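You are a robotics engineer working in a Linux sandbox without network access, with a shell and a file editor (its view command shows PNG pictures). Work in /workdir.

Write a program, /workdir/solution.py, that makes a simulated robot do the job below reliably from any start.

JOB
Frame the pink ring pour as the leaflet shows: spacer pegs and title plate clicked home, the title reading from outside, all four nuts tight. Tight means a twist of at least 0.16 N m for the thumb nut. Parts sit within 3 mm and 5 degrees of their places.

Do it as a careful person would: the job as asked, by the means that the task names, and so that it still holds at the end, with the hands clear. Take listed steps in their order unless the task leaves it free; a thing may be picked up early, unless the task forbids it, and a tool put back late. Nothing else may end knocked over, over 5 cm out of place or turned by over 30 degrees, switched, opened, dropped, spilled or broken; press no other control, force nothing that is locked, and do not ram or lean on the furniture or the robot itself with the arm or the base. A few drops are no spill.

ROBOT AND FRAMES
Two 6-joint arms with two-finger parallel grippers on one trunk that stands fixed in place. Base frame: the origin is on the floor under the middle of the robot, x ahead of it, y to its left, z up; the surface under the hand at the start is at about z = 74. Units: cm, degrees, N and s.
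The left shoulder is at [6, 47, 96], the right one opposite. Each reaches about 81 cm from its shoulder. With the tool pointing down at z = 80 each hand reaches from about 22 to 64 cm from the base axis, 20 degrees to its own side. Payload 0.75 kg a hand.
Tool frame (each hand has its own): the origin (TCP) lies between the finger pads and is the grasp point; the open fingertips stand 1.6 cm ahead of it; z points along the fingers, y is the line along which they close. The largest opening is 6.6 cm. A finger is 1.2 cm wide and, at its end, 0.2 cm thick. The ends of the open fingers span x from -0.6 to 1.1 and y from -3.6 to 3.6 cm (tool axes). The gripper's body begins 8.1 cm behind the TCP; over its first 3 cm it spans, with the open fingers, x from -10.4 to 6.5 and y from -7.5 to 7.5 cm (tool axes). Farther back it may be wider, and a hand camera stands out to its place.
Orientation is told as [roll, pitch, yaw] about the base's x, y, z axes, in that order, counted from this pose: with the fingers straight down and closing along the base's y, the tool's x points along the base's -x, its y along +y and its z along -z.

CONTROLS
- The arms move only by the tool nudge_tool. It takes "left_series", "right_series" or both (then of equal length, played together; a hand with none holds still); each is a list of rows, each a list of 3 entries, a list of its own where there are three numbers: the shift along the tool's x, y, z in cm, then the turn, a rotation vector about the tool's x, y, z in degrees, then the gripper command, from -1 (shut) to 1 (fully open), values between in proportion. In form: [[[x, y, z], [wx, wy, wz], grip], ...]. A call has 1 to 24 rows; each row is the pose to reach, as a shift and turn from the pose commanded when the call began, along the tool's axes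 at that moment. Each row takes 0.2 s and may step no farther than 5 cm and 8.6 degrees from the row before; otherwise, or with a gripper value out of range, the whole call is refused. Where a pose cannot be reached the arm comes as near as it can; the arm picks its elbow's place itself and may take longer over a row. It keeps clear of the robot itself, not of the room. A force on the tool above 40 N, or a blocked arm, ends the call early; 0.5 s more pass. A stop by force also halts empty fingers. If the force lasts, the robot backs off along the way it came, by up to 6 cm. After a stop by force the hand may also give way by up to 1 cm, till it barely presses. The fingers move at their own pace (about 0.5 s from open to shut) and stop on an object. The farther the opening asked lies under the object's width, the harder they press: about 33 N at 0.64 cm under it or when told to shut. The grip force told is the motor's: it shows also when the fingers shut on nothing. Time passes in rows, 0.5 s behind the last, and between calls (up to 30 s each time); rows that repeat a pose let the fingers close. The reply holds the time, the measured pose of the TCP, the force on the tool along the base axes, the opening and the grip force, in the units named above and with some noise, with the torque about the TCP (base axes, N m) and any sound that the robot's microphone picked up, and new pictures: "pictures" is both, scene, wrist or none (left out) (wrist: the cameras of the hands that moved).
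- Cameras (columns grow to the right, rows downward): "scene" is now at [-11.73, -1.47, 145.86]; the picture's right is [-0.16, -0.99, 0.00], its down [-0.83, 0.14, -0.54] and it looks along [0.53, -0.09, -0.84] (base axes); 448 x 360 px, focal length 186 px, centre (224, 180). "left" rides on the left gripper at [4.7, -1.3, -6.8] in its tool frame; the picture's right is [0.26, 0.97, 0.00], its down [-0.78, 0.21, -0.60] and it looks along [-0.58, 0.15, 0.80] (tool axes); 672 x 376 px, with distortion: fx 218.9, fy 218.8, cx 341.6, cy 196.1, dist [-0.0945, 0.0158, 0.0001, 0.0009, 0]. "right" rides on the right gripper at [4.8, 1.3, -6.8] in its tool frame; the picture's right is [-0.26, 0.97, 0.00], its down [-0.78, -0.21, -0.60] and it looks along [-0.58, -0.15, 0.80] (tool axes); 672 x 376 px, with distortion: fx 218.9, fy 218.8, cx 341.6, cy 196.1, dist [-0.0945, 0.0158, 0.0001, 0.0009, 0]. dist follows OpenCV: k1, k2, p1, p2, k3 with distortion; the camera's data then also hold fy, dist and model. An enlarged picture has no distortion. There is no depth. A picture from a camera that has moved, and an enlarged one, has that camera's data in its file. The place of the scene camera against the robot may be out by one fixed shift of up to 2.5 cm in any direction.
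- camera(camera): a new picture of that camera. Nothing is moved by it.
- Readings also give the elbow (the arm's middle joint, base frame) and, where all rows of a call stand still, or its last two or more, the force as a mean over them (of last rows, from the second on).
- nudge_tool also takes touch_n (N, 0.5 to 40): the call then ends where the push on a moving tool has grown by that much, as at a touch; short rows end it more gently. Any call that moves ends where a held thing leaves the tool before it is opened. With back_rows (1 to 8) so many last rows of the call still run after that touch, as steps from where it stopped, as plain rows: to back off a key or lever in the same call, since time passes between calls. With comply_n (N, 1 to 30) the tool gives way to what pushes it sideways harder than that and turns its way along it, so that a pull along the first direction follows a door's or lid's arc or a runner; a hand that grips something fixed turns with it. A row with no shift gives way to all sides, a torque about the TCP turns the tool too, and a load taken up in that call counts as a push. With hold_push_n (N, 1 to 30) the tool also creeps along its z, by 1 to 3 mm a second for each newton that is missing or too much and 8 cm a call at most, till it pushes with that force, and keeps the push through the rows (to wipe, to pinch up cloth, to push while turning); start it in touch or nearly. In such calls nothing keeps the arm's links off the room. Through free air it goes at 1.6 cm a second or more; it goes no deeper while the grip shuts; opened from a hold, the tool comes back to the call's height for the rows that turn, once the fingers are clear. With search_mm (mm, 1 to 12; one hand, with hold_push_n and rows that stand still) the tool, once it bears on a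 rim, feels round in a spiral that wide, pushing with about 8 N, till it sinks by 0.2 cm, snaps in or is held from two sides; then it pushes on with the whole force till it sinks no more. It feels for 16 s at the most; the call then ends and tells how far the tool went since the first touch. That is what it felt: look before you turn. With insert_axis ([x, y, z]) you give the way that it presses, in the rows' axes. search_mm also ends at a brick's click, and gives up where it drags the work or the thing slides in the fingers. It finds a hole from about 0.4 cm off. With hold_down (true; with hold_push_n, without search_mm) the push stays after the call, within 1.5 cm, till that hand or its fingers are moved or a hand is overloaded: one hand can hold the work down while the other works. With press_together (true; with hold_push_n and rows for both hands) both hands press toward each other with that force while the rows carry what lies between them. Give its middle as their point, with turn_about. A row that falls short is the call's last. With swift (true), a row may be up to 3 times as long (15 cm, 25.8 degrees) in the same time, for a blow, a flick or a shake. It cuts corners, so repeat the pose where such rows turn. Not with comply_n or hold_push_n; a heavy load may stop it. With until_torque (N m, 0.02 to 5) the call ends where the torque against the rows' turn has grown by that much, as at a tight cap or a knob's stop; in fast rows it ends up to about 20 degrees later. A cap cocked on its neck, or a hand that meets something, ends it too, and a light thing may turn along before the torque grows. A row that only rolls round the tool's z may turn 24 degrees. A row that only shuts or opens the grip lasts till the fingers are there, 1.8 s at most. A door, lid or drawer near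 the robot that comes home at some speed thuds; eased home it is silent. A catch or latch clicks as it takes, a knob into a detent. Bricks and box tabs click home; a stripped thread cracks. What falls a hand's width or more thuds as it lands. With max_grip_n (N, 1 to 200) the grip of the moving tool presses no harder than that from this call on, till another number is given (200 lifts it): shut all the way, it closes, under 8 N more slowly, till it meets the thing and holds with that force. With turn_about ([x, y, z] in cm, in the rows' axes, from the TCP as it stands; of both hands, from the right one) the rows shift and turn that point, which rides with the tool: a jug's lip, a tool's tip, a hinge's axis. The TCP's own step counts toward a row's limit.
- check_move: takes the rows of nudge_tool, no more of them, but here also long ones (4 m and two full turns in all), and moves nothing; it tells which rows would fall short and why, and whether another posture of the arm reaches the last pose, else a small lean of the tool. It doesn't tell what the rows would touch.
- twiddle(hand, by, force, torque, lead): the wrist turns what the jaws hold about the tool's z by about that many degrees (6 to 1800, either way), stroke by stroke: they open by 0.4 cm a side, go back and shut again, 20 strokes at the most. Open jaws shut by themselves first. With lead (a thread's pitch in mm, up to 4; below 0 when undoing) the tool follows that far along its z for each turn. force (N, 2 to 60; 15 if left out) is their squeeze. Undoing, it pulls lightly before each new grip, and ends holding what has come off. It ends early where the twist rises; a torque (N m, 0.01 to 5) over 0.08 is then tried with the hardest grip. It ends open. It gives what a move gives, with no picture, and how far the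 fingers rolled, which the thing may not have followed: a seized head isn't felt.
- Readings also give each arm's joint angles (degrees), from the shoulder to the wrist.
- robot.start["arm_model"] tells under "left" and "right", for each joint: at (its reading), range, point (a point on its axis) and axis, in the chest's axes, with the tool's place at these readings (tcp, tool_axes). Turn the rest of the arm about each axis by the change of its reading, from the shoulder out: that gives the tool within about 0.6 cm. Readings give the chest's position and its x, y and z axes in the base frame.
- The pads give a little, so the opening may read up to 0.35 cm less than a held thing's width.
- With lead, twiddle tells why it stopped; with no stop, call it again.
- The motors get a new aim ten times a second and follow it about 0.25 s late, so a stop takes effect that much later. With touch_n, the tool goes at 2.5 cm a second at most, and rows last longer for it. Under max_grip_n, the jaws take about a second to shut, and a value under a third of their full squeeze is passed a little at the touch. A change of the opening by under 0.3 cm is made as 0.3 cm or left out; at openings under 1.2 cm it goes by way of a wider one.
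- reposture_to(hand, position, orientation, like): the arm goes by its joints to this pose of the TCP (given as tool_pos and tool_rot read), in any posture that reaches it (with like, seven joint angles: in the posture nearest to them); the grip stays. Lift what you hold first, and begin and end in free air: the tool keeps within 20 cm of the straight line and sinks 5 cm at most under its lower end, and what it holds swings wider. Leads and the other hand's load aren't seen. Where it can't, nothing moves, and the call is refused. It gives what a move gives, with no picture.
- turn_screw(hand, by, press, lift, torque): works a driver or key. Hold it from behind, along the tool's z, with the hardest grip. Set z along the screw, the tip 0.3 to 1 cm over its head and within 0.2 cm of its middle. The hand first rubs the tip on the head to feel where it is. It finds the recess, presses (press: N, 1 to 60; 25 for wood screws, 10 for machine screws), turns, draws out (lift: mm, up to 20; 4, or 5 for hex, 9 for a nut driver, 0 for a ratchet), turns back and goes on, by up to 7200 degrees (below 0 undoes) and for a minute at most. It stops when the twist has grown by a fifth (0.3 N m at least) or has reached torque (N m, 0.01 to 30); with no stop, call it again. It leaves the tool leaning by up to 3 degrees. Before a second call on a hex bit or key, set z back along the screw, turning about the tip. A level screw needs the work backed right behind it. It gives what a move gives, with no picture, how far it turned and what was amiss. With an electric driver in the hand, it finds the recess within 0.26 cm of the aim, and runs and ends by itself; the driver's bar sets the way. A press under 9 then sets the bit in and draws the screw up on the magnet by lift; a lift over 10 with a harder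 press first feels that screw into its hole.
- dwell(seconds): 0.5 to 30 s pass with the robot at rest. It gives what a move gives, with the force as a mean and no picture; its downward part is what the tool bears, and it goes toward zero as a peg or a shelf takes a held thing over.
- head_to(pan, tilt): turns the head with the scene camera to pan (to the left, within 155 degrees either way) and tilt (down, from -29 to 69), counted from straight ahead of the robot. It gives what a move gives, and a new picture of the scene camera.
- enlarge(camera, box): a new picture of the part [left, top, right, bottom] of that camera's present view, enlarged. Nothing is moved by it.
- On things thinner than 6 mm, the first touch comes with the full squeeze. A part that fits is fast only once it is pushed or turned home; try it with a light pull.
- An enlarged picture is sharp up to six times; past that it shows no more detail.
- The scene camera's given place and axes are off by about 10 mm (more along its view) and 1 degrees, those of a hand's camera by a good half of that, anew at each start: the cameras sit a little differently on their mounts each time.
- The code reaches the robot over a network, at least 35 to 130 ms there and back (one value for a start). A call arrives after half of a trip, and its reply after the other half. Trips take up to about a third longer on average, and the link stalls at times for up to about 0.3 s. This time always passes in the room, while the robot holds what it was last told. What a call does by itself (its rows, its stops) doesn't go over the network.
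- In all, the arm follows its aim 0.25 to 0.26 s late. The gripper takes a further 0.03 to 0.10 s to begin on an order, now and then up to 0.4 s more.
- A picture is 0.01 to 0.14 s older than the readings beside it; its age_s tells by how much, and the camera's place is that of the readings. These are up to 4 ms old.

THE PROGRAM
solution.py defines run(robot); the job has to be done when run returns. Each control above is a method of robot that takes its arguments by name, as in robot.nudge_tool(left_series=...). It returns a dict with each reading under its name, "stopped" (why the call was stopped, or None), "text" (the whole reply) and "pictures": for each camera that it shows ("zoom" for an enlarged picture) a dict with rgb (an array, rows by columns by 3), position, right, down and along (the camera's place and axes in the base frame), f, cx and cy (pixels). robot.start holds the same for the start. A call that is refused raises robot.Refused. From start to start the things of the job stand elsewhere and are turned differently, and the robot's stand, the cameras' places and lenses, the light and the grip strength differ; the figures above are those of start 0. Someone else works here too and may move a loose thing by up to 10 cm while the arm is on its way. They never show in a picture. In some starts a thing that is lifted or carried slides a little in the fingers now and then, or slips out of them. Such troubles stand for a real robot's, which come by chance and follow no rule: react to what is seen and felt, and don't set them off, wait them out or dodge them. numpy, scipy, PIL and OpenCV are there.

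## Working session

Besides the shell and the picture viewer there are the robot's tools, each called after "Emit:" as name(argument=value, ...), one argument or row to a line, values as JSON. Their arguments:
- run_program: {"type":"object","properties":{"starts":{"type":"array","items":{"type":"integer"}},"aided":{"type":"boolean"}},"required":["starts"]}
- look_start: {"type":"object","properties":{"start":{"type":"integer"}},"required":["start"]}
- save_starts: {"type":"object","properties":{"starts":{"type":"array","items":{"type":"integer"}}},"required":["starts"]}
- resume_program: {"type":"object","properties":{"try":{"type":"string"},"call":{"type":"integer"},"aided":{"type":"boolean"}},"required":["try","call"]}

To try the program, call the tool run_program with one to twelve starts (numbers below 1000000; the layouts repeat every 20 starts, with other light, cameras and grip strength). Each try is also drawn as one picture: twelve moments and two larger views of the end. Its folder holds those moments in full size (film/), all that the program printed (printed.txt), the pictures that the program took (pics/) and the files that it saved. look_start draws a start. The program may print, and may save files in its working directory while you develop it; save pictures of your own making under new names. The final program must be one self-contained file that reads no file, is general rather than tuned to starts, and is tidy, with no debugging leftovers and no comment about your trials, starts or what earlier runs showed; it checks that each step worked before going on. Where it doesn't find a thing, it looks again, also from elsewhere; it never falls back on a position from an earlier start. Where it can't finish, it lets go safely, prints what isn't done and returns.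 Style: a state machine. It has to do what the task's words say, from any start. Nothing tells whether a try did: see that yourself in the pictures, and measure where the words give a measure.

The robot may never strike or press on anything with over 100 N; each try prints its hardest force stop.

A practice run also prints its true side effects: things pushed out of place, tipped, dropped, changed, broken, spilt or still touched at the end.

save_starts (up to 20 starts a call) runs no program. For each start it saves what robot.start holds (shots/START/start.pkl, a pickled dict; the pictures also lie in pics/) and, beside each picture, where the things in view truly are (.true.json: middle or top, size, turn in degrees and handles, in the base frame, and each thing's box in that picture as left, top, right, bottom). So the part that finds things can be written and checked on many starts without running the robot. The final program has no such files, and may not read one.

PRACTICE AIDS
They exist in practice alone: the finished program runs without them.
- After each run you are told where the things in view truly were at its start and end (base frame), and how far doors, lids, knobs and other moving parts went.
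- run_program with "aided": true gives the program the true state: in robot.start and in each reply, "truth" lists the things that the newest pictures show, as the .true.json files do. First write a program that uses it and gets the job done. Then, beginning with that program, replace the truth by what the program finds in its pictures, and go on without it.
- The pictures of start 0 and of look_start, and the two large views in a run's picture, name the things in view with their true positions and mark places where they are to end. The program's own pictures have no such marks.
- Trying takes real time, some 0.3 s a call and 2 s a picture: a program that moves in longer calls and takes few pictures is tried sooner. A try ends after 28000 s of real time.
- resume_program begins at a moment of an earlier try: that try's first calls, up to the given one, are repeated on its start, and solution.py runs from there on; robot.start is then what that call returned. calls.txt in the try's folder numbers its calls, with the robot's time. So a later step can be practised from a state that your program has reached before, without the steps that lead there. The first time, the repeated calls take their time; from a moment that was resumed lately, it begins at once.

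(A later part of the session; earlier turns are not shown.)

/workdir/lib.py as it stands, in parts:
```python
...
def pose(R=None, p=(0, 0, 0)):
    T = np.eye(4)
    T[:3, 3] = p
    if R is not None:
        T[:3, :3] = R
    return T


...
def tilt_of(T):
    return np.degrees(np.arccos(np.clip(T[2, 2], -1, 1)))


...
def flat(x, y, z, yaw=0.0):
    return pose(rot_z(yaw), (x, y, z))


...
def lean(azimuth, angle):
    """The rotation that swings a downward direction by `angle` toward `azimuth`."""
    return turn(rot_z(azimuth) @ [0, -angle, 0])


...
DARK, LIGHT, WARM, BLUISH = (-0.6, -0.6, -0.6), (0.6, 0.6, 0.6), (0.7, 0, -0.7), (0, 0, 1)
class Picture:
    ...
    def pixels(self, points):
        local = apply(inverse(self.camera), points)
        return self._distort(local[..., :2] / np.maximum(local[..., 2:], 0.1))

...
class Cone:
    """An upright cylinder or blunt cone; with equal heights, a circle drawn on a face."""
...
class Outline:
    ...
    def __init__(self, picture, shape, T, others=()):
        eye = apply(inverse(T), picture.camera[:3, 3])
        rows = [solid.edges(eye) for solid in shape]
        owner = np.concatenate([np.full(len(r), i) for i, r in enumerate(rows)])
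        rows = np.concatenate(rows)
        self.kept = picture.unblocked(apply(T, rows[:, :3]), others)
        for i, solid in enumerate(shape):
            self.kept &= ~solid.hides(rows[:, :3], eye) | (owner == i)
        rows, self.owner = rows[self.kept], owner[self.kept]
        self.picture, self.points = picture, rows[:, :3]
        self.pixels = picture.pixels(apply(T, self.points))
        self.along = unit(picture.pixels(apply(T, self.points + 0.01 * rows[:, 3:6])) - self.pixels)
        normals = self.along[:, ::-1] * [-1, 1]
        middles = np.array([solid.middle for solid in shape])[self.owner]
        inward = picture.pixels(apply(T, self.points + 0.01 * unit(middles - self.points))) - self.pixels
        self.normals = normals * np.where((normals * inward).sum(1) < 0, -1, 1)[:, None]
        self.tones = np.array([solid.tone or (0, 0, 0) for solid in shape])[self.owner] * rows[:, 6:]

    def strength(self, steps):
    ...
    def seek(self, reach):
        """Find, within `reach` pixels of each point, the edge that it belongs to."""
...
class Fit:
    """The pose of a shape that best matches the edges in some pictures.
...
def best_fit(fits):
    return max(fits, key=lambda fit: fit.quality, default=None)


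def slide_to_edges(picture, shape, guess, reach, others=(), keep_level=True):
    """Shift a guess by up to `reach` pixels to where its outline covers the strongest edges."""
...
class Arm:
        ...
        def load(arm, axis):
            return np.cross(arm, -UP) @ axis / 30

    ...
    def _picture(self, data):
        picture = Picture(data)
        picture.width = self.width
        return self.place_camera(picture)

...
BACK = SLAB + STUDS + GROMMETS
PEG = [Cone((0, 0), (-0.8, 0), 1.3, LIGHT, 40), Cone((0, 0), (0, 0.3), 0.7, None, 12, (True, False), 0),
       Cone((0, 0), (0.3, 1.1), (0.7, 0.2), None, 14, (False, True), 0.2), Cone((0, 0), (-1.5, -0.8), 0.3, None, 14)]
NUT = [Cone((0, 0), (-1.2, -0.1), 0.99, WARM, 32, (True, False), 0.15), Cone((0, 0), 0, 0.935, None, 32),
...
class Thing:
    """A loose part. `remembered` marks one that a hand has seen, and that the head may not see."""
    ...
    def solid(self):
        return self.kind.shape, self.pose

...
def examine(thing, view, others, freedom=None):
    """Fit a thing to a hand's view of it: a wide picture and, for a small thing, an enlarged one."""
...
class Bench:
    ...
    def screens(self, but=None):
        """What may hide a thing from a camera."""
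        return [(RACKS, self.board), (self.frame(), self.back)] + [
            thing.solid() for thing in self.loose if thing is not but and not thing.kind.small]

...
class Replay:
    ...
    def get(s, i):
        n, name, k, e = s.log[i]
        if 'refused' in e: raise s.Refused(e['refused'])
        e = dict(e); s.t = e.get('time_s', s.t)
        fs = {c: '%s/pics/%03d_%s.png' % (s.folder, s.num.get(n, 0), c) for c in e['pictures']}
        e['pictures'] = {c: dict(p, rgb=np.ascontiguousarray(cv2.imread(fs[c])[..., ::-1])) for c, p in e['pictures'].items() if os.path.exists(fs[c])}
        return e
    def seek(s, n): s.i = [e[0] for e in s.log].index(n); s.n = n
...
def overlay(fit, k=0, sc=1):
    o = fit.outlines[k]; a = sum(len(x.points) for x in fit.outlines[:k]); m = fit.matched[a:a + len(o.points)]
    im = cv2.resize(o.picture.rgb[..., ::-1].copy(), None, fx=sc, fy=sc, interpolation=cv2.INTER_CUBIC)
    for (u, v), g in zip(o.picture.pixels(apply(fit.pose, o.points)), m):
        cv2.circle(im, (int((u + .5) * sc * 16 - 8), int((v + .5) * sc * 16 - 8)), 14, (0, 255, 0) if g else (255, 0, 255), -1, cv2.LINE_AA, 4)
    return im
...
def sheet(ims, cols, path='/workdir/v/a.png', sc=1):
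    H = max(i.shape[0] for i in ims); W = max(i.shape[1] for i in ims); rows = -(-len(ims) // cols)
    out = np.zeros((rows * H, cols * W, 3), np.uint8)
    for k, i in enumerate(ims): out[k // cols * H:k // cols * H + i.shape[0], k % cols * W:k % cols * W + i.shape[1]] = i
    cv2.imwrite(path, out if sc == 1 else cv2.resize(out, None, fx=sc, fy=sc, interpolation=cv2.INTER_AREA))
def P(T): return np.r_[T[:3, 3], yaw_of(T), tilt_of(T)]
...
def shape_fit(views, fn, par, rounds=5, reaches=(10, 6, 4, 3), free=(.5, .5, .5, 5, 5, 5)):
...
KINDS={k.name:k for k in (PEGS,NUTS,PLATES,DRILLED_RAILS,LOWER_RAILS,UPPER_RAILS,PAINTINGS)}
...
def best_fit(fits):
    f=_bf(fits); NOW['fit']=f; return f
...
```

Emit:
run_program(
  starts=[0,2,6,8],
)

```text
start 0: the program ran to its end; ended at 574 s after 387 calls; force stops 0; side effects: none; picture: runs/041_start0/film.png
truly, at the start (base frame, cm): frame back middle [46.8, -11.0, 77.0], turned -90.0 degrees; pink ring pour middle [49.8, 12.5, 77.9], turned -90.0 degrees; drilled rail middle [48.8, -49.9, 75.9], turned 172.0 degrees; plain rail middle [48.7, -27.0, 76.0], turned 180.0 degrees; plain rail middle [48.7, -32.6, 76.0], turned 180.0 degrees; plain rail middle [48.7, -43.8, 76.0], turned 180.0 degrees; spacer peg middle [37.8, 23.2, 75.9], turned 96.0 degrees; spacer peg middle [31.6, 27.6, 75.3], turned -103.0 degrees; spacer peg middle [30.9, 5.4, 75.9], turned -122.0 degrees; spacer peg middle [31.8, 0.9, 75.9], turned -92.0 degrees; thumb nut middle [28.8, -32.0, 75.2], turned 134.0 degrees; thumb nut middle [28.9, -25.2, 75.2], turned 63.0 degrees; thumb nut middle [34.0, -49.7, 74.9], turned -66.0 degrees; thumb nut middle [30.2, -49.6, 75.0], turned -162.0 degrees; title plate middle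 [31.0, -18.4, 75.1], turned 66.0 degrees; framing work board middle [45.0, -11.0, 75.5], turned -90.0 degrees
truly, at the end (base frame, cm): frame back middle [46.8, -10.8, 77.0], turned -90.0 degrees; pink ring pour middle [49.7, 12.5, 77.9], turned -90.0 degrees; drilled rail middle [48.7, -49.9, 75.9], turned 172.0 degrees; plain rail middle [48.7, -27.0, 76.0], turned -180.0 degrees; plain rail middle [48.7, -32.6, 76.0], turned -180.0 degrees; plain rail middle [48.7, -43.8, 76.0], turned -180.0 degrees; spacer peg middle [42.5, -6.6, 76.3], turned -26.0 degrees; spacer peg middle [51.0, -15.0, 76.4], turned -66.0 degrees; spacer peg middle [47.4, -12.5, 76.7], turned -54.0 degrees; spacer peg middle [42.6, -15.1, 76.3], turned 141.0 degrees; thumb nut middle [28.8, -32.0, 75.2], turned 134.0 degrees; thumb nut middle [28.9, -25.2, 75.2], turned 63.0 degrees; thumb nut middle [34.0, -49.7, 74.9], turned -66.0 degrees; thumb nut middle [30.2, -49.7, 74.9], turned -162.0 degrees; title plate middle [31.0, -18.4, 75.1], turned 66.0 degrees
DROP spacer peg [37.28 -7.73 84.46 -0.57  0.5 ]
DROP spacer peg [31.27  4.34 84.56 -0.36  0.32]
DROP spacer peg [38.62 -8.58 84.56 -0.81  0.44]
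END steps 90 setbacks 13 t 574 filled 3

start 2: the program ran to its end; ended at 614 s after 402 calls; force stops 0; side effects: none; picture: runs/041_start2/film.png
truly, at the start (base frame, cm): frame back middle [46.8, -6.0, 77.0], turned -90.0 degrees; pink ring pour middle [49.7, 17.5, 77.9], turned -90.0 degrees; drilled rail middle [48.8, -33.2, 76.0], turned -180.0 degrees; plain rail middle [48.8, -22.0, 76.0], turned -180.0 degrees; plain rail middle [48.8, -27.6, 76.0], turned -180.0 degrees; plain rail middle [48.8, -38.8, 76.0], turned -180.0 degrees; spacer peg middle [30.8, 6.7, 75.9], turned -129.0 degrees; spacer peg middle [42.0, 32.3, 75.3], turned 30.0 degrees; spacer peg middle [30.8, 16.7, 75.9], turned 145.0 degrees; spacer peg middle [34.4, 21.7, 75.8], turned -53.0 degrees; thumb nut middle [30.0, -20.0, 75.2], turned 71.0 degrees; thumb nut middle [46.1, -45.3, 74.6], turned -128.0 degrees; thumb nut middle [31.7, -13.2, 75.2], turned -54.0 degrees; thumb nut middle [31.0, -45.3, 74.6], turned 6.0 degrees; title plate middle [30.6, -1.7, 75.1], turned -98.0 degrees; framing work board middle [45.0, -6.0, 75.5], turned -90.0 degrees
truly, at the end (base frame, cm): frame back middle [47.2, -6.0, 77.0], turned -89.0 degrees; pink ring pour middle [49.7, 17.5, 77.9], turned -90.0 degrees; drilled rail middle [48.8, -33.2, 76.0], turned -180.0 degrees; plain rail middle [48.8, -22.0, 76.0], turned -180.0 degrees; plain rail middle [48.8, -27.6, 76.0], turned -180.0 degrees; plain rail middle [48.8, -38.8, 76.0], turned -180.0 degrees; spacer peg middle [43.8, -4.1, 76.9], turned -147.0 degrees; spacer peg middle [43.0, -10.3, 76.3], turned 61.0 degrees; spacer peg middle [42.8, -1.8, 76.3], turned 92.0 degrees; spacer peg middle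 [51.5, -10.1, 76.3], turned -118.0 degrees; thumb nut middle [30.0, -20.0, 75.2], turned 71.0 degrees; thumb nut middle [46.1, -45.3, 74.6], turned -128.0 degrees; thumb nut middle [31.7, -13.2, 75.2], turned -54.0 degrees; thumb nut middle [31.0, -45.3, 74.6], turned 6.0 degrees; title plate middle [30.5, -1.7, 75.1], turned -99.0 degrees
DROP spacer peg [33.26  2.74 83.15 -3.24  0.25]
DROP spacer peg [39.43 -5.85 84.42 -0.65  0.47]
DROP spacer peg [ 36.45   7.49  84.37 -29.54   0.26]
END steps 92 setbacks 13 t 614 filled 3

start 6: the program ran to its end; ended at 704 s after 411 calls; force stops 0; side effects: none; picture: runs/041_start6/film.png
truly, at the start (base frame, cm): frame back middle [51.3, -8.1, 77.0], turned -90.0 degrees; pink ring pour middle [54.2, 15.4, 77.9], turned -90.0 degrees; drilled rail middle [46.1, -35.4, 76.0], turned -179.0 degrees; plain rail middle [48.3, -24.1, 76.0], turned 176.0 degrees; plain rail middle [53.2, -29.7, 76.0], turned 180.0 degrees; plain rail middle [53.2, -40.9, 76.0], turned 180.0 degrees; spacer peg middle [38.6, 20.1, 75.8], turned 8.0 degrees; spacer peg middle [34.3, 15.7, 75.9], turned -158.0 degrees; spacer peg middle [46.4, 27.7, 75.9], turned -68.0 degrees; spacer peg middle [41.2, 7.6, 76.4], turned 90.0 degrees; thumb nut middle [37.7, -13.8, 75.2], turned -165.0 degrees; thumb nut middle [50.3, -49.6, 74.6], turned -160.0 degrees; thumb nut middle [35.3, -19.0, 75.2], turned -155.0 degrees; thumb nut middle [45.6, -49.6, 74.6], turned -136.0 degrees; title plate middle [33.8, 0.0, 75.1], turned 97.0 degrees; framing work board middle [49.5, -8.1, 75.5], turned -90.0 degrees
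truly, at the end (base frame, cm): frame back middle [51.3, -8.1, 77.0], turned -90.0 degrees; pink ring pour middle [54.2, 15.4, 77.9], turned -90.0 degrees; drilled rail middle [52.4, -33.2, 76.0], turned -179.0 degrees; plain rail middle [48.9, -24.0, 76.0], turned 176.0 degrees; plain rail middle [53.2, -29.7, 76.0], turned 180.0 degrees; plain rail middle [53.2, -40.9, 76.0], turned 180.0 degrees; spacer peg middle [38.6, 20.1, 75.8], turned 8.0 degrees; spacer peg middle [47.0, -12.4, 76.3], turned 117.0 degrees; spacer peg middle [47.0, -3.8, 76.4], turned -23.0 degrees; spacer peg middle [55.5, -12.4, 76.3], turned 61.0 degrees; thumb nut middle [37.7, -13.8, 75.2], turned -165.0 degrees; thumb nut middle [35.4, -19.0, 75.2], turned -155.0 degrees; title plate middle [33.8, 0.0, 75.1], turned 97.0 degrees; framing work board middle [49.5, -8.1, 75.5], turned -90.0 degrees; leaflet middle [79.1, -0.2, 87.3], turned -86.0 degrees
DROP spacer peg [ 39.84   7.27  84.45 -26.     0.16]
DROP spacer peg [ 39.86 -33.23  84.76 -12.84  24.47]
DROP spacer peg [ 44.54 -17.95  84.65 -46.17   7.39]
END steps 83 setbacks 13 t 704 filled 3

start 8: the program ran to its end; ended at 532 s after 303 calls; force stops 0; side effects: none; picture: runs/041_start8/film.png
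truly, at the start (base frame, cm): frame back middle [46.8, 4.0, 77.0], turned -90.0 degrees; pink ring pour middle [49.7, 27.5, 77.9], turned -90.0 degrees; drilled rail middle [48.8, -23.2, 76.0], turned -180.0 degrees; plain rail middle [48.8, -12.0, 76.0], turned -180.0 degrees; plain rail middle [48.8, -17.6, 76.0], turned -180.0 degrees; plain rail middle [48.8, -28.8, 76.0], turned -180.0 degrees; spacer peg middle [38.8, 40.3, 75.9], turned 105.0 degrees; spacer peg middle [29.3, 35.3, 75.9], turned -41.0 degrees; spacer peg middle [33.0, 42.8, 75.3], turned 115.0 degrees; spacer peg middle [32.2, 28.5, 75.9], turned -66.0 degrees; thumb nut middle [31.4, -6.6, 75.2], turned -82.0 degrees; thumb nut middle [40.1, -35.0, 74.9], turned 0.0 degrees; thumb nut middle [30.7, -34.9, 74.9], turned 126.0 degrees; thumb nut middle [29.5, -26.8, 75.2], turned 148.0 degrees; title plate middle [31.3, 11.2, 75.1], turned 88.0 degrees; framing work board middle [45.0, 4.0, 75.5], turned -90.0 degrees
truly, at the end (base frame, cm): frame back middle [46.8, 4.0, 77.0], turned -90.0 degrees; pink ring pour middle [49.7, 27.5, 77.9], turned -90.0 degrees; drilled rail middle [48.8, -23.2, 76.0], turned -180.0 degrees; plain rail middle [48.8, -12.0, 76.0], turned -180.0 degrees; plain rail middle [48.8, -17.6, 76.0], turned -180.0 degrees; plain rail middle [48.8, -28.8, 76.0], turned -180.0 degrees; spacer peg middle [42.5, 8.3, 76.3], turned 175.0 degrees; spacer peg middle [30.6, 23.5, 75.7], turned -102.0 degrees; thumb nut middle [31.4, -6.6, 75.2], turned -82.0 degrees; thumb nut middle [30.7, -34.9, 74.9], turned 126.0 degrees; thumb nut middle [29.5, -26.8, 75.2], turned 148.0 degrees; title plate middle [31.3, 11.2, 75.1], turned 88.0 degrees; framing work board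 middle [45.0, 4.0, 75.5], turned -90.0 degrees
DROP spacer peg [39.88 31.69 84.56 -8.4   0.44]
DROP spacer peg [34.88 23.1  81.29 -8.01  0.25]
DROP spacer peg [ 41.62  14.95  84.38 -31.75   0.32]
END steps 83 setbacks 13 t 532 filled 2
```

```bash
cd /workdir && for s in 0 8; do echo "--- $s"; grep -v "watch\|locate\|bring\|lineup\|rub \|plan\|learned\|== .*recover\|== .*choose\|== .*survey" runs/041_start$s/out.txt | sed 's/; upper rail.*//; s/; lower rail.*//; s/survey [0-9.]*s .*drilled rail \[[^]]*\]//' | cut -c1-150 | sed -n '3,62p'; done
```

```text
--- 0
== #55 91s take
  examine spacer peg #58 q 0.98 [31.78  0.56 76.05 -0.94  0.22] (was [32.    0.88 75.95 -0.61  0.  ]) 0.3s
  grasp right #63 tip [31.77  0.57 75.56] miss [-0.    0.02  0.01] rot [-0.18 -0.28 -0.24] F [-3.4 -6.3  1.1] w 2.45
== #64 108s insert
DROP spacer peg [37.28 -7.73 84.46 -0.57  0.5 ]
insert: dropped
  survey 1.8s picture [49.9 12.  -0.6]
== #73 117s take
  examine spacer peg #76 q 0.96 [30.9   5.07 76.05 -0.58  0.21] (was [31.25  5.29 75.95 -0.61  0.  ]) 0.3s
  grasp right #84 tip [30.94  5.13 75.26] miss [-0.01  0.02  0.17] rot [-0.08  0.18 -0.22] F [ 0.8 -0.4  2.6] w 2.42
== #85 138s insert
DROP spacer peg [31.27  4.34 84.56 -0.36  0.32]
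insert: dropped
  survey 2.0s picture [49.9 12.  -0.6]
== #94 147s take
  examine spacer peg #97 q 0.98 [31.29  4.49 76.05 -0.59  0.17] (was [31.64  4.69 75.95 -0.61  0.  ]) 0.3s
  grasp right #103 tip [31.4   4.59 75.41] miss [0.09 0.08 0.06] rot [ 0.3   0.26 -0.06] F [-2.4 -4.   1.9] w 2.42
== #104 166s insert
DROP spacer peg [38.62 -8.58 84.56 -0.81  0.44]
insert: dropped
  survey 1.8s picture [49.9 12.  -0.6]
== #113 175s take
  examine spacer peg #116 q 0.62 [33.75 -6.57 76.04 -4.21 44.98] (was [33.52 -6.53 75.95 -0.61  0.  ]) 4.2s
take: the spacer peg is not where it was seen
  survey 1.8s picture [49.9 12.  -0.6]
== #124 195s take
  examine spacer peg #127 q 0.79 [ 33.21  -6.57  75.45 179.75 134.91] (was [33.52 -6.53 75.95 -0.61  0.  ]) 4.4s
== #127 203s stand_up
  examine spacer peg #130 q 0.74 [ 33.15  -6.55  75.47 179.76 135.08] (was [ 33.21  -6.57  75.45 179.75 134.91]) 4.4s
  grasp right #136 tip [33.59 -6.71 75.44] miss [-0.09 -0.03  0.12] rot [-0.09  0.13 -0.09] F [-0.4 -0.9  3.2] w 2.45
  held #141 True [  0.63   0.     1.45 -10.    74.95 -12.9 ] w 2.45
  survey 1.9s picture [49.9 12.  -0.6]
== #157 255s take
  examine spacer peg #160 q 0.95 [ 31.39 -30.26  75.86   0.31  33.05] (was [ 31.87 -30.31  75.95  -0.61   0.  ]) 0.3s
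  examine spacer peg #163 q 0.94 [ 31.39 -30.21  75.84   4.69  33.22] (was [ 31.39 -30.26  75.86   0.31  33.05]) 0.3s
  grasp right #169 tip [ 31.55 -30.49  75.39] miss [0.   0.   0.07] rot [-0.35  0.14 -0.11] F [-0.8 -0.4  1.8] w 2.42
== #170 276s insert
  held #174 True [  0.4   -0.     1.1   42.6  159.48   5.95] w 2.42
    #185 298s nudge_tool: heard: snap
== #188 303s verify
  examine spacer peg #191 q 1.00 [ 42.36 -15.74  76.43  -0.6    0.06] (was [ 42.36 -15.75  76.33  -0.6    0.1 ]) 0.3s
  measured #191 spacer peg [-0.    0.    0.1  -0.    0.05] fast True
== #191 303s take
  examine spacer peg #195 q 0.89 [37.99 22.95 76.01  0.4   0.08] (was [38.44 23.02 75.95 -0.61  0.  ]) 0.3s
  grasp left #202 tip [37.98 23.05 75.42] miss [-0.03  0.07  0.  ] rot [ 0.38  0.14 -0.02] F [-1.2  1.4  0.7] w 2.45
== #203 324s insert
  held #208 True [   0.07    0.02    1.08   79.03 -136.7   -16.53] w 2.42
== #223 357s verify
  examine spacer peg #226 q 0.90 [42.45 -7.25 76.58 -0.58  0.74] (was [42.46 -7.28 76.39 -0.59  0.04]) 0.3s
  measured #226 spacer peg [-0.01  0.03  0.2   0.    0.77] fast False
== #226 357s fasten
    #238 381s nudge_tool: heard: snap
== #240 384s verify
  examine spacer peg #244 q 0.98 [42.43 -7.24 76.41 -0.59  0.51] (was [42.45 -7.21 76.33 -0.59  0.07]) 0.3s
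  measured #244 spacer peg [-0.01 -0.03  0.08 -0.    0.48] fast True
== #244 386s take
== #244 386s relay
  best_spot 0.8s spacer peg 6.05 [30.61  1.7  75.95 -0.61  0.  ]
  best_spot 0.1s spacer peg inf None
  examine spacer peg #248 q 0.98 [31.85 27.33 75.38 -0.59  0.07] (was [31.88 27.29 75.95 -0.61  0.  ]) 0.3s
--- 8
== #55 86s take
  examine spacer peg #58 q 0.96 [38.86 40.11 76.12 -0.76  0.37] (was [39.4  40.43 76.04 -0.32  0.  ]) 0.4s
  grasp left #64 tip [38.83 40.08 75.48] miss [-0.04 -0.04 -0.03] rot [-0.29  0.1   0.16] F [-2.7  1.4  3. ] w 2.44
== #65 102s insert
    #67 105s nudge_tool: heard: thud
DROP spacer peg [39.88 31.69 84.56 -8.4   0.44]
insert: dropped
  survey 1.8s picture [49.9 27.2 -0.2]
== #74 109s take
  examine spacer peg #77 q 0.99 [32.24 28.28 76.1  -0.6   0.29] (was [32.73 28.45 76.04 -0.29  0.  ]) 0.3s
  grasp left #82 tip [32.2  28.25 75.56] miss [-0.05 -0.03 -0.  ] rot [-0.15  0.02 -0.46] F [ 0.1 -0.5  1.9] w 2.42
== #83 124s insert
DROP spacer peg [34.88 23.1  81.29 -8.01  0.25]
insert: dropped
  survey 1.6s picture [49.9 27.2 -0.1]
== #95 135s take
  examine spacer peg #98 q 0.81 [  30.46   23.24   75.55 -116.29  135.06] (was [31.1  23.45 76.04 -0.27  0.  ]) 4.5s
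== #98 142s stand_up
  examine spacer peg #101 q 0.65 [  30.24   22.98   75.75 -117.91  137.54] (was [  30.46   23.24   75.55 -116.29  135.06]) 4.6s
stand_up: the spacer peg is not where it was seen
  survey 1.7s picture [49.9 27.2 -0.1]
== #109 164s take
  examine spacer peg #112 q 0.98 [39.85 31.66 76.11 -0.74  0.36] (was [40.14 32.01 76.04 -0.26  0.  ]) 0.3s
  grasp left #120 tip [39.84 31.7  75.57] miss [-0.01  0.05  0.06] rot [ 0.46  0.29 -0.09] F [-3.3  0.9  1.9] w 2.44
== #121 182s insert
DROP spacer peg [ 41.62  14.95  84.38 -31.75   0.32]
insert: dropped
  survey 1.7s picture [49.9 27.2 -0.2]
== #130 191s take
  examine spacer peg #133 q 0.96 [33.07 42.62 75.54 -0.31  0.33] (was [32.99 42.63 76.04 -0.26  0.  ]) 0.3s
  grasp left #139 tip [32.99 42.6  74.98] miss [-0.07 -0.03  0.06] rot [-0.03  0.09  0.05] F [1.3 0.1 1. ] w 2.44
== #140 206s insert
  held #144 True [  0.3   -0.01   1.03  22.4  170.72   2.78] w 2.44
    #155 229s nudge_tool: heard: snap
== #158 234s verify
  examine spacer peg #161 q 0.95 [42.53  7.97 76.55 -0.14  0.47] (was [42.53  7.99 76.47 -0.14  0.06]) 0.3s
  measured #161 spacer peg [ 0.   -0.02  0.08 -0.    0.46] fast True
== #161 234s take
  examine spacer peg #164 q 0.97 [29.35 35.09 76.11 -0.26  0.24] (was [29.55 35.05 76.04 -0.26  0.  ]) 0.4s
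  grasp left #170 tip [29.16 35.06 75.44] miss [-0.18 -0.03  0.02] rot [-0.07  0.55 -0.46] F [ 0.3 -0.2  2.4] w 2.44
== #171 249s insert
  held #176 True [  0.25  -0.01   0.94   0.8  171.83  -1.88] w 2.44
    #184 270s nudge_tool: heard: snap
== #187 275s verify
  examine spacer peg #190 q 0.98 [51.07  8.   76.57  0.02  0.83] (was [51.06  7.99 76.5   0.01  0.16]) 0.3s
  measured #190 spacer peg [0.01 0.   0.07 0.   0.68] fast True
== #190 275s take
  examine spacer peg #193 q 0.89 [ 30.53  23.28  75.52 179.29 134.7 ] (was [31.1  23.44 76.04 -0.26  0.  ]) 2.5s
== #193 280s stand_up
  examine spacer peg #197 q 0.68 [ 30.29  23.07  75.7  179.63 136.62] (was [ 30.53  23.28  75.52 179.29 134.7 ]) 4.8s
stand_up: the spacer peg is not where it was seen
  survey 2.1s picture [49.9 27.2 -0.2]
== #205 305s take
  examine spacer peg #208 q 0.80 [  30.46   23.17   75.55 -116.19  135.01] (was [31.1  23.45 76.04 -0.27  0.  ]) 4.8s
== #208 313s stand_up
  examine spacer peg #211 q 0.62 [  30.41   23.13   75.55 -115.99  135.16] (was [  30.46   23.17   75.55 -116.19  135.01]) 4.7s
stand_up: the spacer peg is not where it was seen
  survey 2.5s picture [49.9 27.2 -0.2]
== #219 334s take
  examine spacer peg #222 q 0.82 [ 30.47  23.17  75.56 179.43 135.02] (was [31.1  23.45 76.04 -0.27  0.  ]) 5.8s
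```

```bash
cd /workdir && for s in 0 2 6 8; do echo "--- $s"; grep "examine\|^[a-z_]*: " runs/041_start$s/out.txt | awk '/examine/{ if ($6<0.88 || $0 ~ /1[0-9][0-9]\.[0-9 ]*\] \(was/) print; next} {print}' | cut -c1-110 | sed 's/  examine spacer peg//; s/(was.*//' | tr '\n' '|' | cut -c1-1800; echo; done
python3 - <<'E'
import cv2,numpy as np
from lib import sheet
L=[(0,116),(0,127),(0,130),(8,98),(8,101),(8,193),(8,197),(8,211)]
ims=[cv2.imread('runs/041_start%d/f_%04d_ex0.jpg'%x) for x in L]
print([i.shape for i in ims])
sheet(ims,4,sc=.75)
E
```

```text
--- 0
insert: dropped|insert: dropped|insert: dropped| #116 q 0.62 [33.75 -6.57 76.04 -4.21 44.98] |take: the spacer peg is not where it was seen| #127 q 0.79 [ 33.21  -6.57  75.45 179.75 134.91] | #130 q 0.74 [ 33.15  -6.55  75.47 179.76 135.08] |relay: no spacer peg can be brought to its seat|relay: no spacer peg can be brought to its seat|relay: no spacer peg can be brought to its seat|relay: no spacer peg can be brought to its seat|relay: no spacer peg can be brought to its seat|relay: no spacer peg can be brought to its seat|relay: no spacer peg can be brought to its seat|relay: no spacer peg can be brought to its seat|relay: no spacer peg can be brought to its seat|

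--- 2
insert: dropped|insert: dropped|insert: dropped| #115 q 0.84 [  29.51   10.41   75.6  -179.82  134.9 ] | #119 q 0.87 [  29.67   10.5    75.52 -179.82  134.83] |relay: no spacer peg can be brought to its seat|relay: no spacer peg can be brought to its seat|relay: no spacer peg can be brought to its seat|relay: no spacer peg can be brought to its seat|relay: no spacer peg can be brought to its seat|relay: no spacer peg can be brought to its seat|relay: no spacer peg can be brought to its seat|relay: no spacer peg can be brought to its seat|relay: no spacer peg can be brought to its seat|relay: no spacer peg can be brought to its seat|

--- 6
insert: dropped| #76 q 0.81 [  36.98    6.44   75.59 -111.78  135.13] | #79 q 0.86 [  36.95    6.41   75.59 -111.97  135.58] |insert: dropped| #132 q 0.88 [ 38.7  -27.13  75.77 179.08 135.02] |stand_up: the right arm was stopped: out of reach| #143 q 0.79 [ 38.69 -27.13  75.75 179.03 135.11] |stand_up: the right arm was stopped: out of reach| #154 q 0.84 [ 38.66 -27.15  75.77 179.21 135.07] | #157 q 0.86 [ 38.66 -27.09  75.72 179.19 135.2 ] |insert: dropped| #215 q 0.51 [ 51.55 -35.4   76.54   0.97  56.83] |take: the spacer peg is not where it was seen| #226 q 0.54 [ 51.6  -36.94  79.38   2.15  59.51] |take: the spacer peg is not where it was seen| #237 q 0.39 [ 51.03 -35.75  77.14   1.43  57.08] |take: the spacer peg is not where it was seen| #248 q 0.54 [ 51.67 -36.96  79.4    2.    59.5 ] |take: the spacer peg is not where it was seen| #343 q 0.40 [ 51.17 -35.84  77.24   1.24  56.56] |take: the spacer peg is not where it was seen| #355 q 0.09 [ 50.87 -35.91  76.01 -13.7   47.23] |take: the spacer peg is not where it was seen| #366 q 0.54 [ 52.77 -36.96  79.39   1.81  59.63] |take: the spacer peg is not where it was seen| #411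 q 0.11 [ 51.24 -37.91  76.16   1.99  18.2 ] |take: the spacer peg is not where it was seen|

--- 8
insert: dropped|insert: dropped| #98 q 0.81 [  30.46   23.24   75.55 -116.29  135.06] | #101 q 0.65 [  30.24   22.98   75.75 -117.91  137.54] |stand_up: the spacer peg is not where it was seen|insert: dropped| #193 q 0.89 [ 30.53  23.28  75.52 179.29 134.7 ] | #197 q 0.68 [ 30.29  23.07  75.7  179.63 136.62] |stand_up: the spacer peg is not where it was seen| #208 q 0.80 [  30.46   23.17   75.55 -116.19  135.01] | #211 q 0.62 [  30.41   23.13   75.55 -115.99  135.16] |stand_up: the spacer peg is not where it was seen| #222 q 0.82 [ 30.47  23.17  75.56 179.43 135.02] | #225 q 0.64 [ 30.19  23.02  75.8  179.85 137.57] |stand_up: the spacer peg is not where it was seen| #236 q 0.81 [ 30.45  23.19  75.57 179.4  135.01] | #239 q 0.60 [ 30.37  23.02  75.62 179.74 137.1 ] |stand_up: the spacer peg is not where it was seen| #250 q 0.81 [ 30.47  23.18  75.54 179.37 135.01] | #253 q 0.65 [ 30.21  23.01  75.78 179.37 137.52] |stand_up: the spacer peg is not where it was seen| #264 q 0.83 [ 42.01  20.94  75.57  -7.78 135.1 ] |stand_up: no hand reaches the fallen spacer peg| #275 q 0.85 [  30.48   23.16   75.54 -116.14  135.01] | #278 q 0.61 [  30.29   23.06   75.68 -117.48  137.14] |stand_up: the spacer peg is not where it was seen| #289 q 0.86 [ 42.02  20.94  75.6   -7.78 135.08] |stand_up: no hand reaches the fallen spacer peg| #300 q 0.81 [  30.45   23.18   75.55 -115.43  134.97] | #303 q 0.64 [  30.23   22.96   75.76 -117.03  137.45] |stand_up: the spacer peg is not where it was seen|

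[(378, 672, 3), (378, 672, 3), (378, 672, 3), (378, 672, 3), (378, 672, 3), (378, 672, 3), (378, 672, 3), (378, 672, 3)]
```

View /workdir/v/a.png

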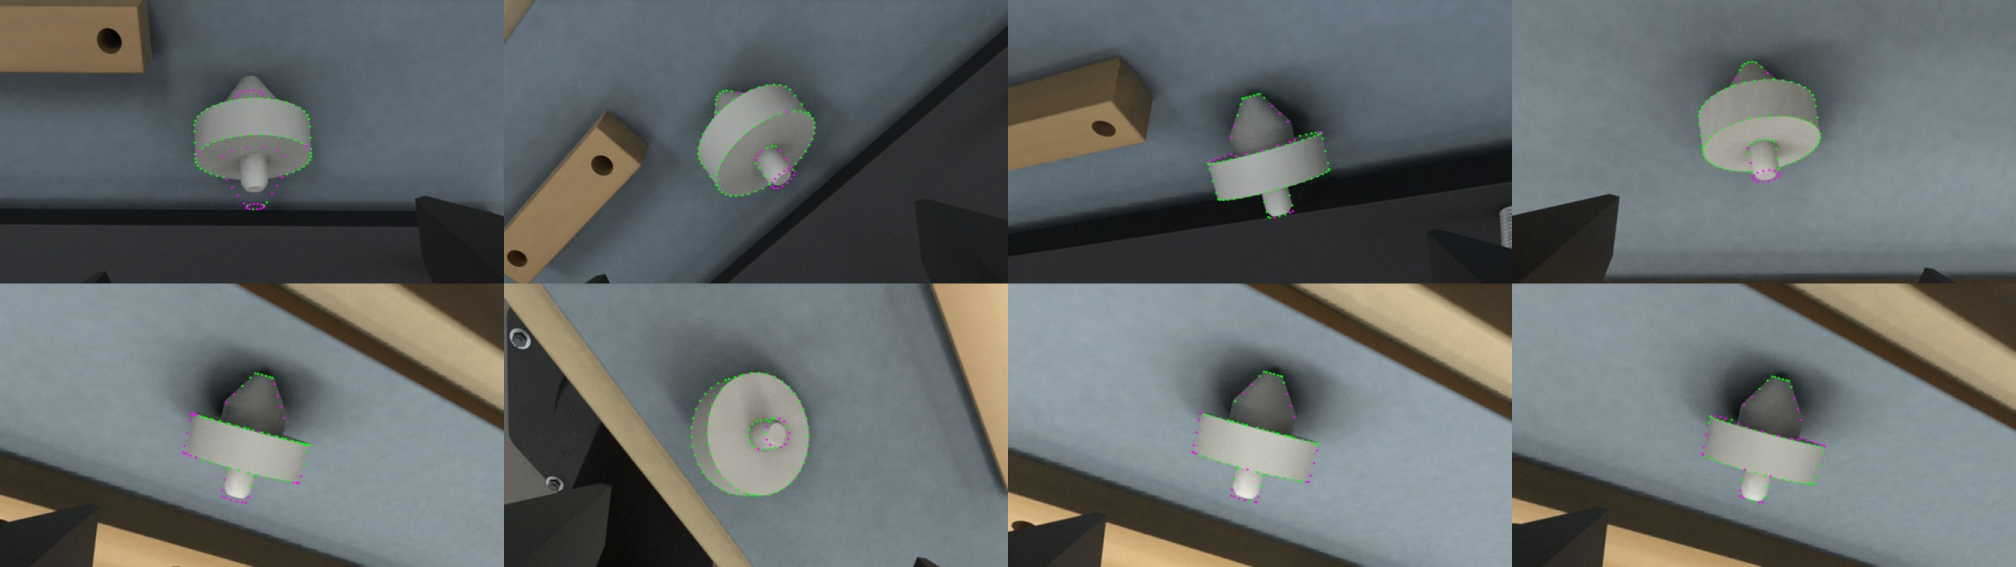

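```bash
cd /workdir && cat > an28.py <<'E'
from an12 import *
import re
def views_of(folder,pattern):
    """every examine of a run: (n, view, job, printed pose)"""
    r=Replay('runs/'+folder); cks=sorted(glob.glob('runs/%s/ck_*.pkl'%folder)); out=[]
    for l in open('runs/%s/out.txt'%folder):
        m=re.match(r'  examine (.*) #(\d+) q ([\d.]+) \[(.*?)\] \(was \[(.*?)\]',l)
        if not m or m.group(1)!=pattern: continue
        n=int(m.group(2)); ck=[c for c in cks if int(c.split('ck_')[1][:4])<n][-1]
        job=pickle.load(open(ck,'rb'))[2]
        r.seek(n); z=r.get(r.i); i=r.i-1
        while r.log[i][1]!='camera' or r.log[i][2]['camera']=='scene': i-=1
        e=r.get(i); name=r.log[i][2]['camera']; arm=[a for a in job.arms if a.name==name][0]
        arm.width=[x for x in r.log[:i] if name+'_width' in x[3]][-1][3][name+'_width']
        if 'zoom' not in z['pictures']: continue
        out.append((n,[arm._picture(e['pictures'][name]),arm._picture(z['pictures']['zoom'])],job,float(m.group(3)),np.array(m.group(4).split(),float),np.array(m.group(5).split(),float)))
    return out
if __name__=='__main__':
    import lib
    ex=lib.examine
    V=[]
    for s,ns in ((0,(127,130,160,58)),(2,(115,119)),(6,(76,79,132,157)),(8,(98,101,193,197,264,58))):
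        for n,view,job,q,p,was in views_of('041_start%d'%s,'spacer peg'):
            if n in ns:
                if p[4]>60:
                    fits=[Fit(view[1:],PEG,slide_to_edges(view[1],PEG,pose(lean(a,135),p[:3]),40,(),False),(1,1,1,15,15,.1),(12,8,5,3,3)) for a in range(0,360,30)]
                else: fits=[Fit(view[1:],PEG,pose(lean(a,p[4]),p[:3]),(1,1,1,15,15,.1),(12,8,5,3,3)) for a in range(0,360,60)]
                f=best_fit(fits); V.append([view[1],f.pose]); print(s,n,q,round(f.quality,2),P(f.pose))
    def fn(t=.8,r0=.7,h0=.3,h1=1.1,r1=.2,pl=1.5,pr=.3):
        return [Cone((0,0),(-t,0),1.3,LIGHT,40),Cone((0,0),(0,h0),r0,None,12,(True,False),0),Cone((0,0),(h0,h1),(r0,r1),None,14,(False,True),.2),Cone((0,0),(-pl,-t),pr,None,14)]
    par,fits=shape_fit(V,fn,dict(t=.8,r0=.7,h0=.3,h1=1.1,r1=.2,pl=1.4,pr=.3),rounds=6,free=(.5,.5,.5,8,8,.1))
    print([P(f.pose)[[2,4]] for f in fits])
    ims=[]
    for f in fits:
        im=overlay(f,0,2); c=(f.outlines[0].pixels.mean(0)*2).astype(int); im=cv2.copyMakeBorder(im,200,200,200,200,0); ims.append(im[c[1]:c[1]+400,c[0]:c[0]+400])
    sheet(ims,6,sc=.8)
E
python3 an28.py
```

```text
0 58 0.98 0.98 [31.78  0.56 76.05  0.    0.2 ]
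0 127 0.79 0.78 [ 33.21  -6.57  75.45 180.   134.91]
0 130 0.74 0.72 [  33.14   -6.55   75.48 -180.    135.09]
0 160 0.95 0.94 [ 31.39 -30.26  75.86   4.55  33.07]
2 115 0.84 0.82 [ 29.51  10.41  75.6  114.2  134.89]
2 119 0.87 0.88 [ 29.67  10.51  75.52 114.2  134.83]
6 76 0.81 0.78 [  36.98    6.44   75.59 -111.45  135.13]
6 79 0.86 0.86 [  36.95    6.41   75.59 -111.62  135.57]
6 132 0.88 0.88 [ 38.7  -27.13  75.77 179.7  135.01]
6 157 0.86 0.86 [ 38.65 -27.09  75.73 115.61 135.2 ]
8 58 0.96 0.94 [38.86 40.11 76.12  0.    0.35]
8 98 0.81 0.8 [  30.46   23.24   75.55 -179.77  135.07]
8 101 0.65 0.62 [  30.27   23.     75.72 -179.94  137.6 ]
8 193 0.89 0.89 [  30.53   23.28   75.53 -179.89  134.7 ]
8 197 0.68 0.69 [  30.3    23.07   75.7  -179.29  136.61]
8 264 0.83 0.67 [ 42.02  20.95  75.55  -7.53 135.14]
{'t': 0.807, 'r0': 0.704, 'h0': 0.406, 'h1': 1.104, 'r1': 0.2, 'pl': 1.417, 'pr': 0.301} [0.98 0.82 0.75 0.94 0.89 0.92 0.86 0.92 0.87 0.87 0.95 0.88 0.69 0.91 0.81 0.75]
[array([76.04,  0.3 ]), array([ 75.41, 135.07]), array([ 75.44, 135.19]), array([75.85, 32.96]), array([ 75.58, 134.88]), array([ 75.49, 134.94]), array([ 75.54, 135.21]), array([ 75.54, 135.6 ]), array([ 75.74, 135.09]), array([ 75.69, 135.37]), array([76.11,  0.42]), array([ 75.51, 135.19]), array([ 75.73, 137.66]), array([ 75.51, 134.75]), array([ 75.65, 136.78]), array([ 75.5 , 135.15])]
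```

View /workdir/v/a.png

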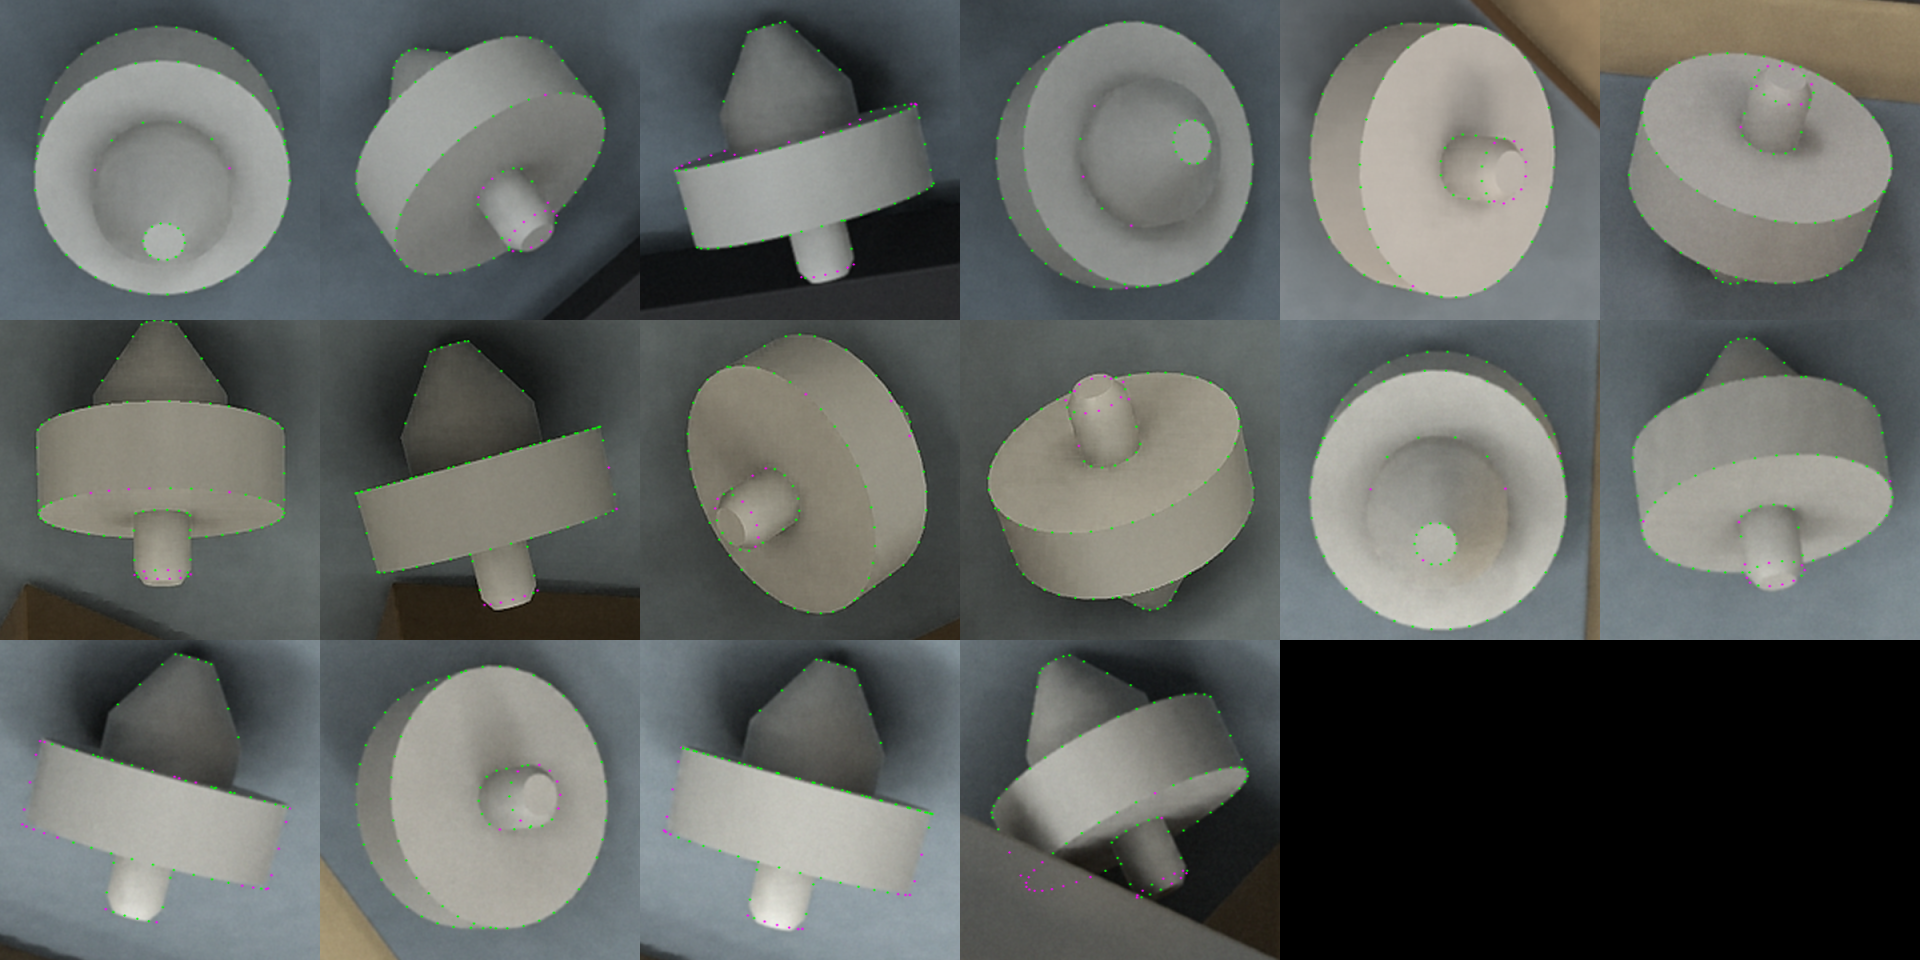

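```bash
cd /workdir && cat > ed.py <<'E'
def sub(f,a,b):
    s=open('/workdir/src/'+f).read(); assert s.count(a)==1,(f,a,s.count(a)); open('/workdir/src/'+f,'w').write(s.replace(a,b))
E
python3 - <<'E'
from ed import sub
sub('d_shapes.py','''Cone((0, 0), (0, 0.3), 0.7, None, 12, (True, False), 0),
       Cone((0, 0), (0.3, 1.1), (0.7, 0.2), None, 14, (False, True), 0.2), Cone((0, 0), (-1.5, -0.8), 0.3, None, 14)]''',
'''Cone((0, 0), (0, 0.4), 0.7, None, 12, (True, False), 0),
       Cone((0, 0), (0.4, 1.1), (0.7, 0.2), None, 14, (False, True), 0.2),
       Cone((0, 0), (-1.33, -0.8), 0.3, None, 10, (False, True), 0.15),
       Cone((0, 0), (-1.5, -1.33), (0.2, 0.3), None, 10, (True, False), 0)]''')
sub('b_vision.py','''        self.tones = np.array([solid.tone or (0, 0, 0) for solid in shape])[self.owner] * rows[:, 6:]
''','''        lit_from_above = T[2, 2] > 0.5
        self.tones = np.array([solid.tone or (0, 0, 0) for solid in shape])[self.owner] * rows[:, 6:] * lit_from_above
''')
E
./mk.sh; cat > an29.py <<'E'
from an28 import *
import lib,io,contextlib
kind=KINDS[sys.argv[1]]
for folder in sys.argv[2:]:
    res=[]
    for n,view,job,q,p,was in views_of(folder,kind.name):
        if was[4]>60: continue
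        T=flat(*was[:4]); th=Thing(kind,T)
        with contextlib.redirect_stdout(io.StringIO()): f=examine(th,view,job.bench.screens())
        res.append('%d:%.2f>%.2f/%.0f'%(n,q,f.quality,tilt_of(f.pose)))
    print(folder,' '.join(res))
E
(python3 an29.py "spacer peg" 041_start0 041_start2 036_start23 036_start28 036_start45 > /tmp/a1 &  python3 an29.py "spacer peg" 041_start6 041_start8 036_start58 036_start36 > /tmp/a2; wait); cat /tmp/a1 /tmp/a2
```

```text
041_start0 58:0.98>0.98/0 76:0.96>0.96/0 97:0.98>0.96/0 116:0.62>0.98/135 127:0.79>0.91/135 160:0.95>0.95/33 163:0.94>0.94/33 191:1.00>1.00/0 195:0.89>0.92/0 226:0.90>0.98/1 244:0.98>0.98/1 248:0.98>0.98/0 276:0.89>0.96/0 313:0.88>0.91/0 317:0.94>0.94/0 320:0.99>0.99/0 344:0.96>0.95/3
041_start2 59:0.98>0.98/0 78:0.98>0.98/0 97:0.98>0.98/0 115:0.84>0.93/135 145:0.95>0.99/33 149:0.90>0.98/33 180:0.91>0.96/3 198:0.95>1.00/3 221:0.92>0.99/0 224:0.91>1.00/0 254:0.91>0.99/5 273:0.97>0.97/1 277:0.96>0.96/34 280:0.96>0.98/34 308:0.91>0.93/0 341:0.98>1.00/6 354:0.91>0.94/1
036_start23 58:0.91>0.96/0 83:0.85>0.90/1 87:0.99>0.99/0 119:0.91>0.90/2 132:0.99>0.99/2 137:0.92>0.99/0 163:0.84>0.85/1 167:0.91>0.95/33 170:0.89>0.97/32 203:0.89>0.93/5 217:0.89>0.94/3
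036_start28 57:0.98>0.96/0 81:1.00>1.00/0 84:0.97>0.97/0 114:1.00>1.00/0 117:0.93>0.96/0 144:0.90>0.96/0 148:0.93>0.98/0 179:0.91>0.97/4
036_start45 57:0.98>0.98/0 84:1.00>1.00/1 87:0.88>0.96/33 90:0.90>0.93/33 117:0.86>0.94/0 120:0.95>0.97/0 145:0.90>0.95/2 148:0.93>1.00/0 182:0.95>1.00/8 189:0.92>0.96/8 196:0.92>0.98/8 203:0.92>0.96/8 210:0.94>0.98/8 217:0.97>0.99/8 224:0.93>1.00/8 231:0.95>1.00/8 238:0.93>1.00/7 245:0.94>0.99/8 252:0.96>0.99/8 259:0.93>0.99/8 263:0.93>0.99/7 291:0.90>0.99/0
041_start6 57:0.91>0.97/0 76:0.81>0.91/135 109:0.96>0.96/33 112:0.98>0.98/33 132:0.88>0.96/135 143:0.79>0.89/135 154:0.84>0.92/135 189:0.96>0.96/33 192:0.99>0.99/33 215:0.51>0.42/57 226:0.54>0.56/60 237:0.39>0.49/57 248:0.54>0.56/59 259:0.93>0.99/0 289:0.97>1.00/4 304:0.91>0.99/3 308:0.99>0.99/0 311:1.00>1.00/0 340:0.97>0.97/2 343:0.40>0.53/57 355:0.09>0.15/76 366:0.54>0.56/60 377:0.89>0.93/0 408:0.89>0.96/0 411:0.11>0.11/26
041_start8 58:0.96>0.95/0 77:0.99>0.99/0 98:0.81>0.93/135 112:0.98>0.98/0 133:0.96>0.95/0 161:0.95>0.95/0 164:0.97>0.97/0 190:0.98>0.98/1 193:0.89>0.99/135 208:0.80>0.99/135 222:0.82>0.97/135 236:0.81>0.98/135 250:0.81>0.99/135 264:0.83>0.96/135 275:0.85>0.99/135 289:0.86>0.96/135 300:0.81>0.98/135
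036_start58 57:0.94>0.94/0 73:0.96>0.96/0 101:0.95>0.95/0 104:0.98>0.94/33 108:0.93>0.96/33 135:0.84>0.90/0 138:0.96>0.96/0 162:0.92>0.95/4 165:0.20>0.32/61 176:0.89>0.97/33 179:0.90>0.93/32 197:0.95>0.98/32 200:0.90>0.97/32 231:0.91>0.99/5 248:0.92>0.99/1
036_start36 57:0.95>0.95/0 88:0.97>0.97/1 91:0.92>0.97/0 121:0.93>0.97/5 124:0.93>0.94/0 156:0.91>0.94/2 159:0.99>0.99/0 183:0.67>0.79/34 194:0.96>0.96/33 197:0.94>0.95/33 224:0.95>0.95/0
```

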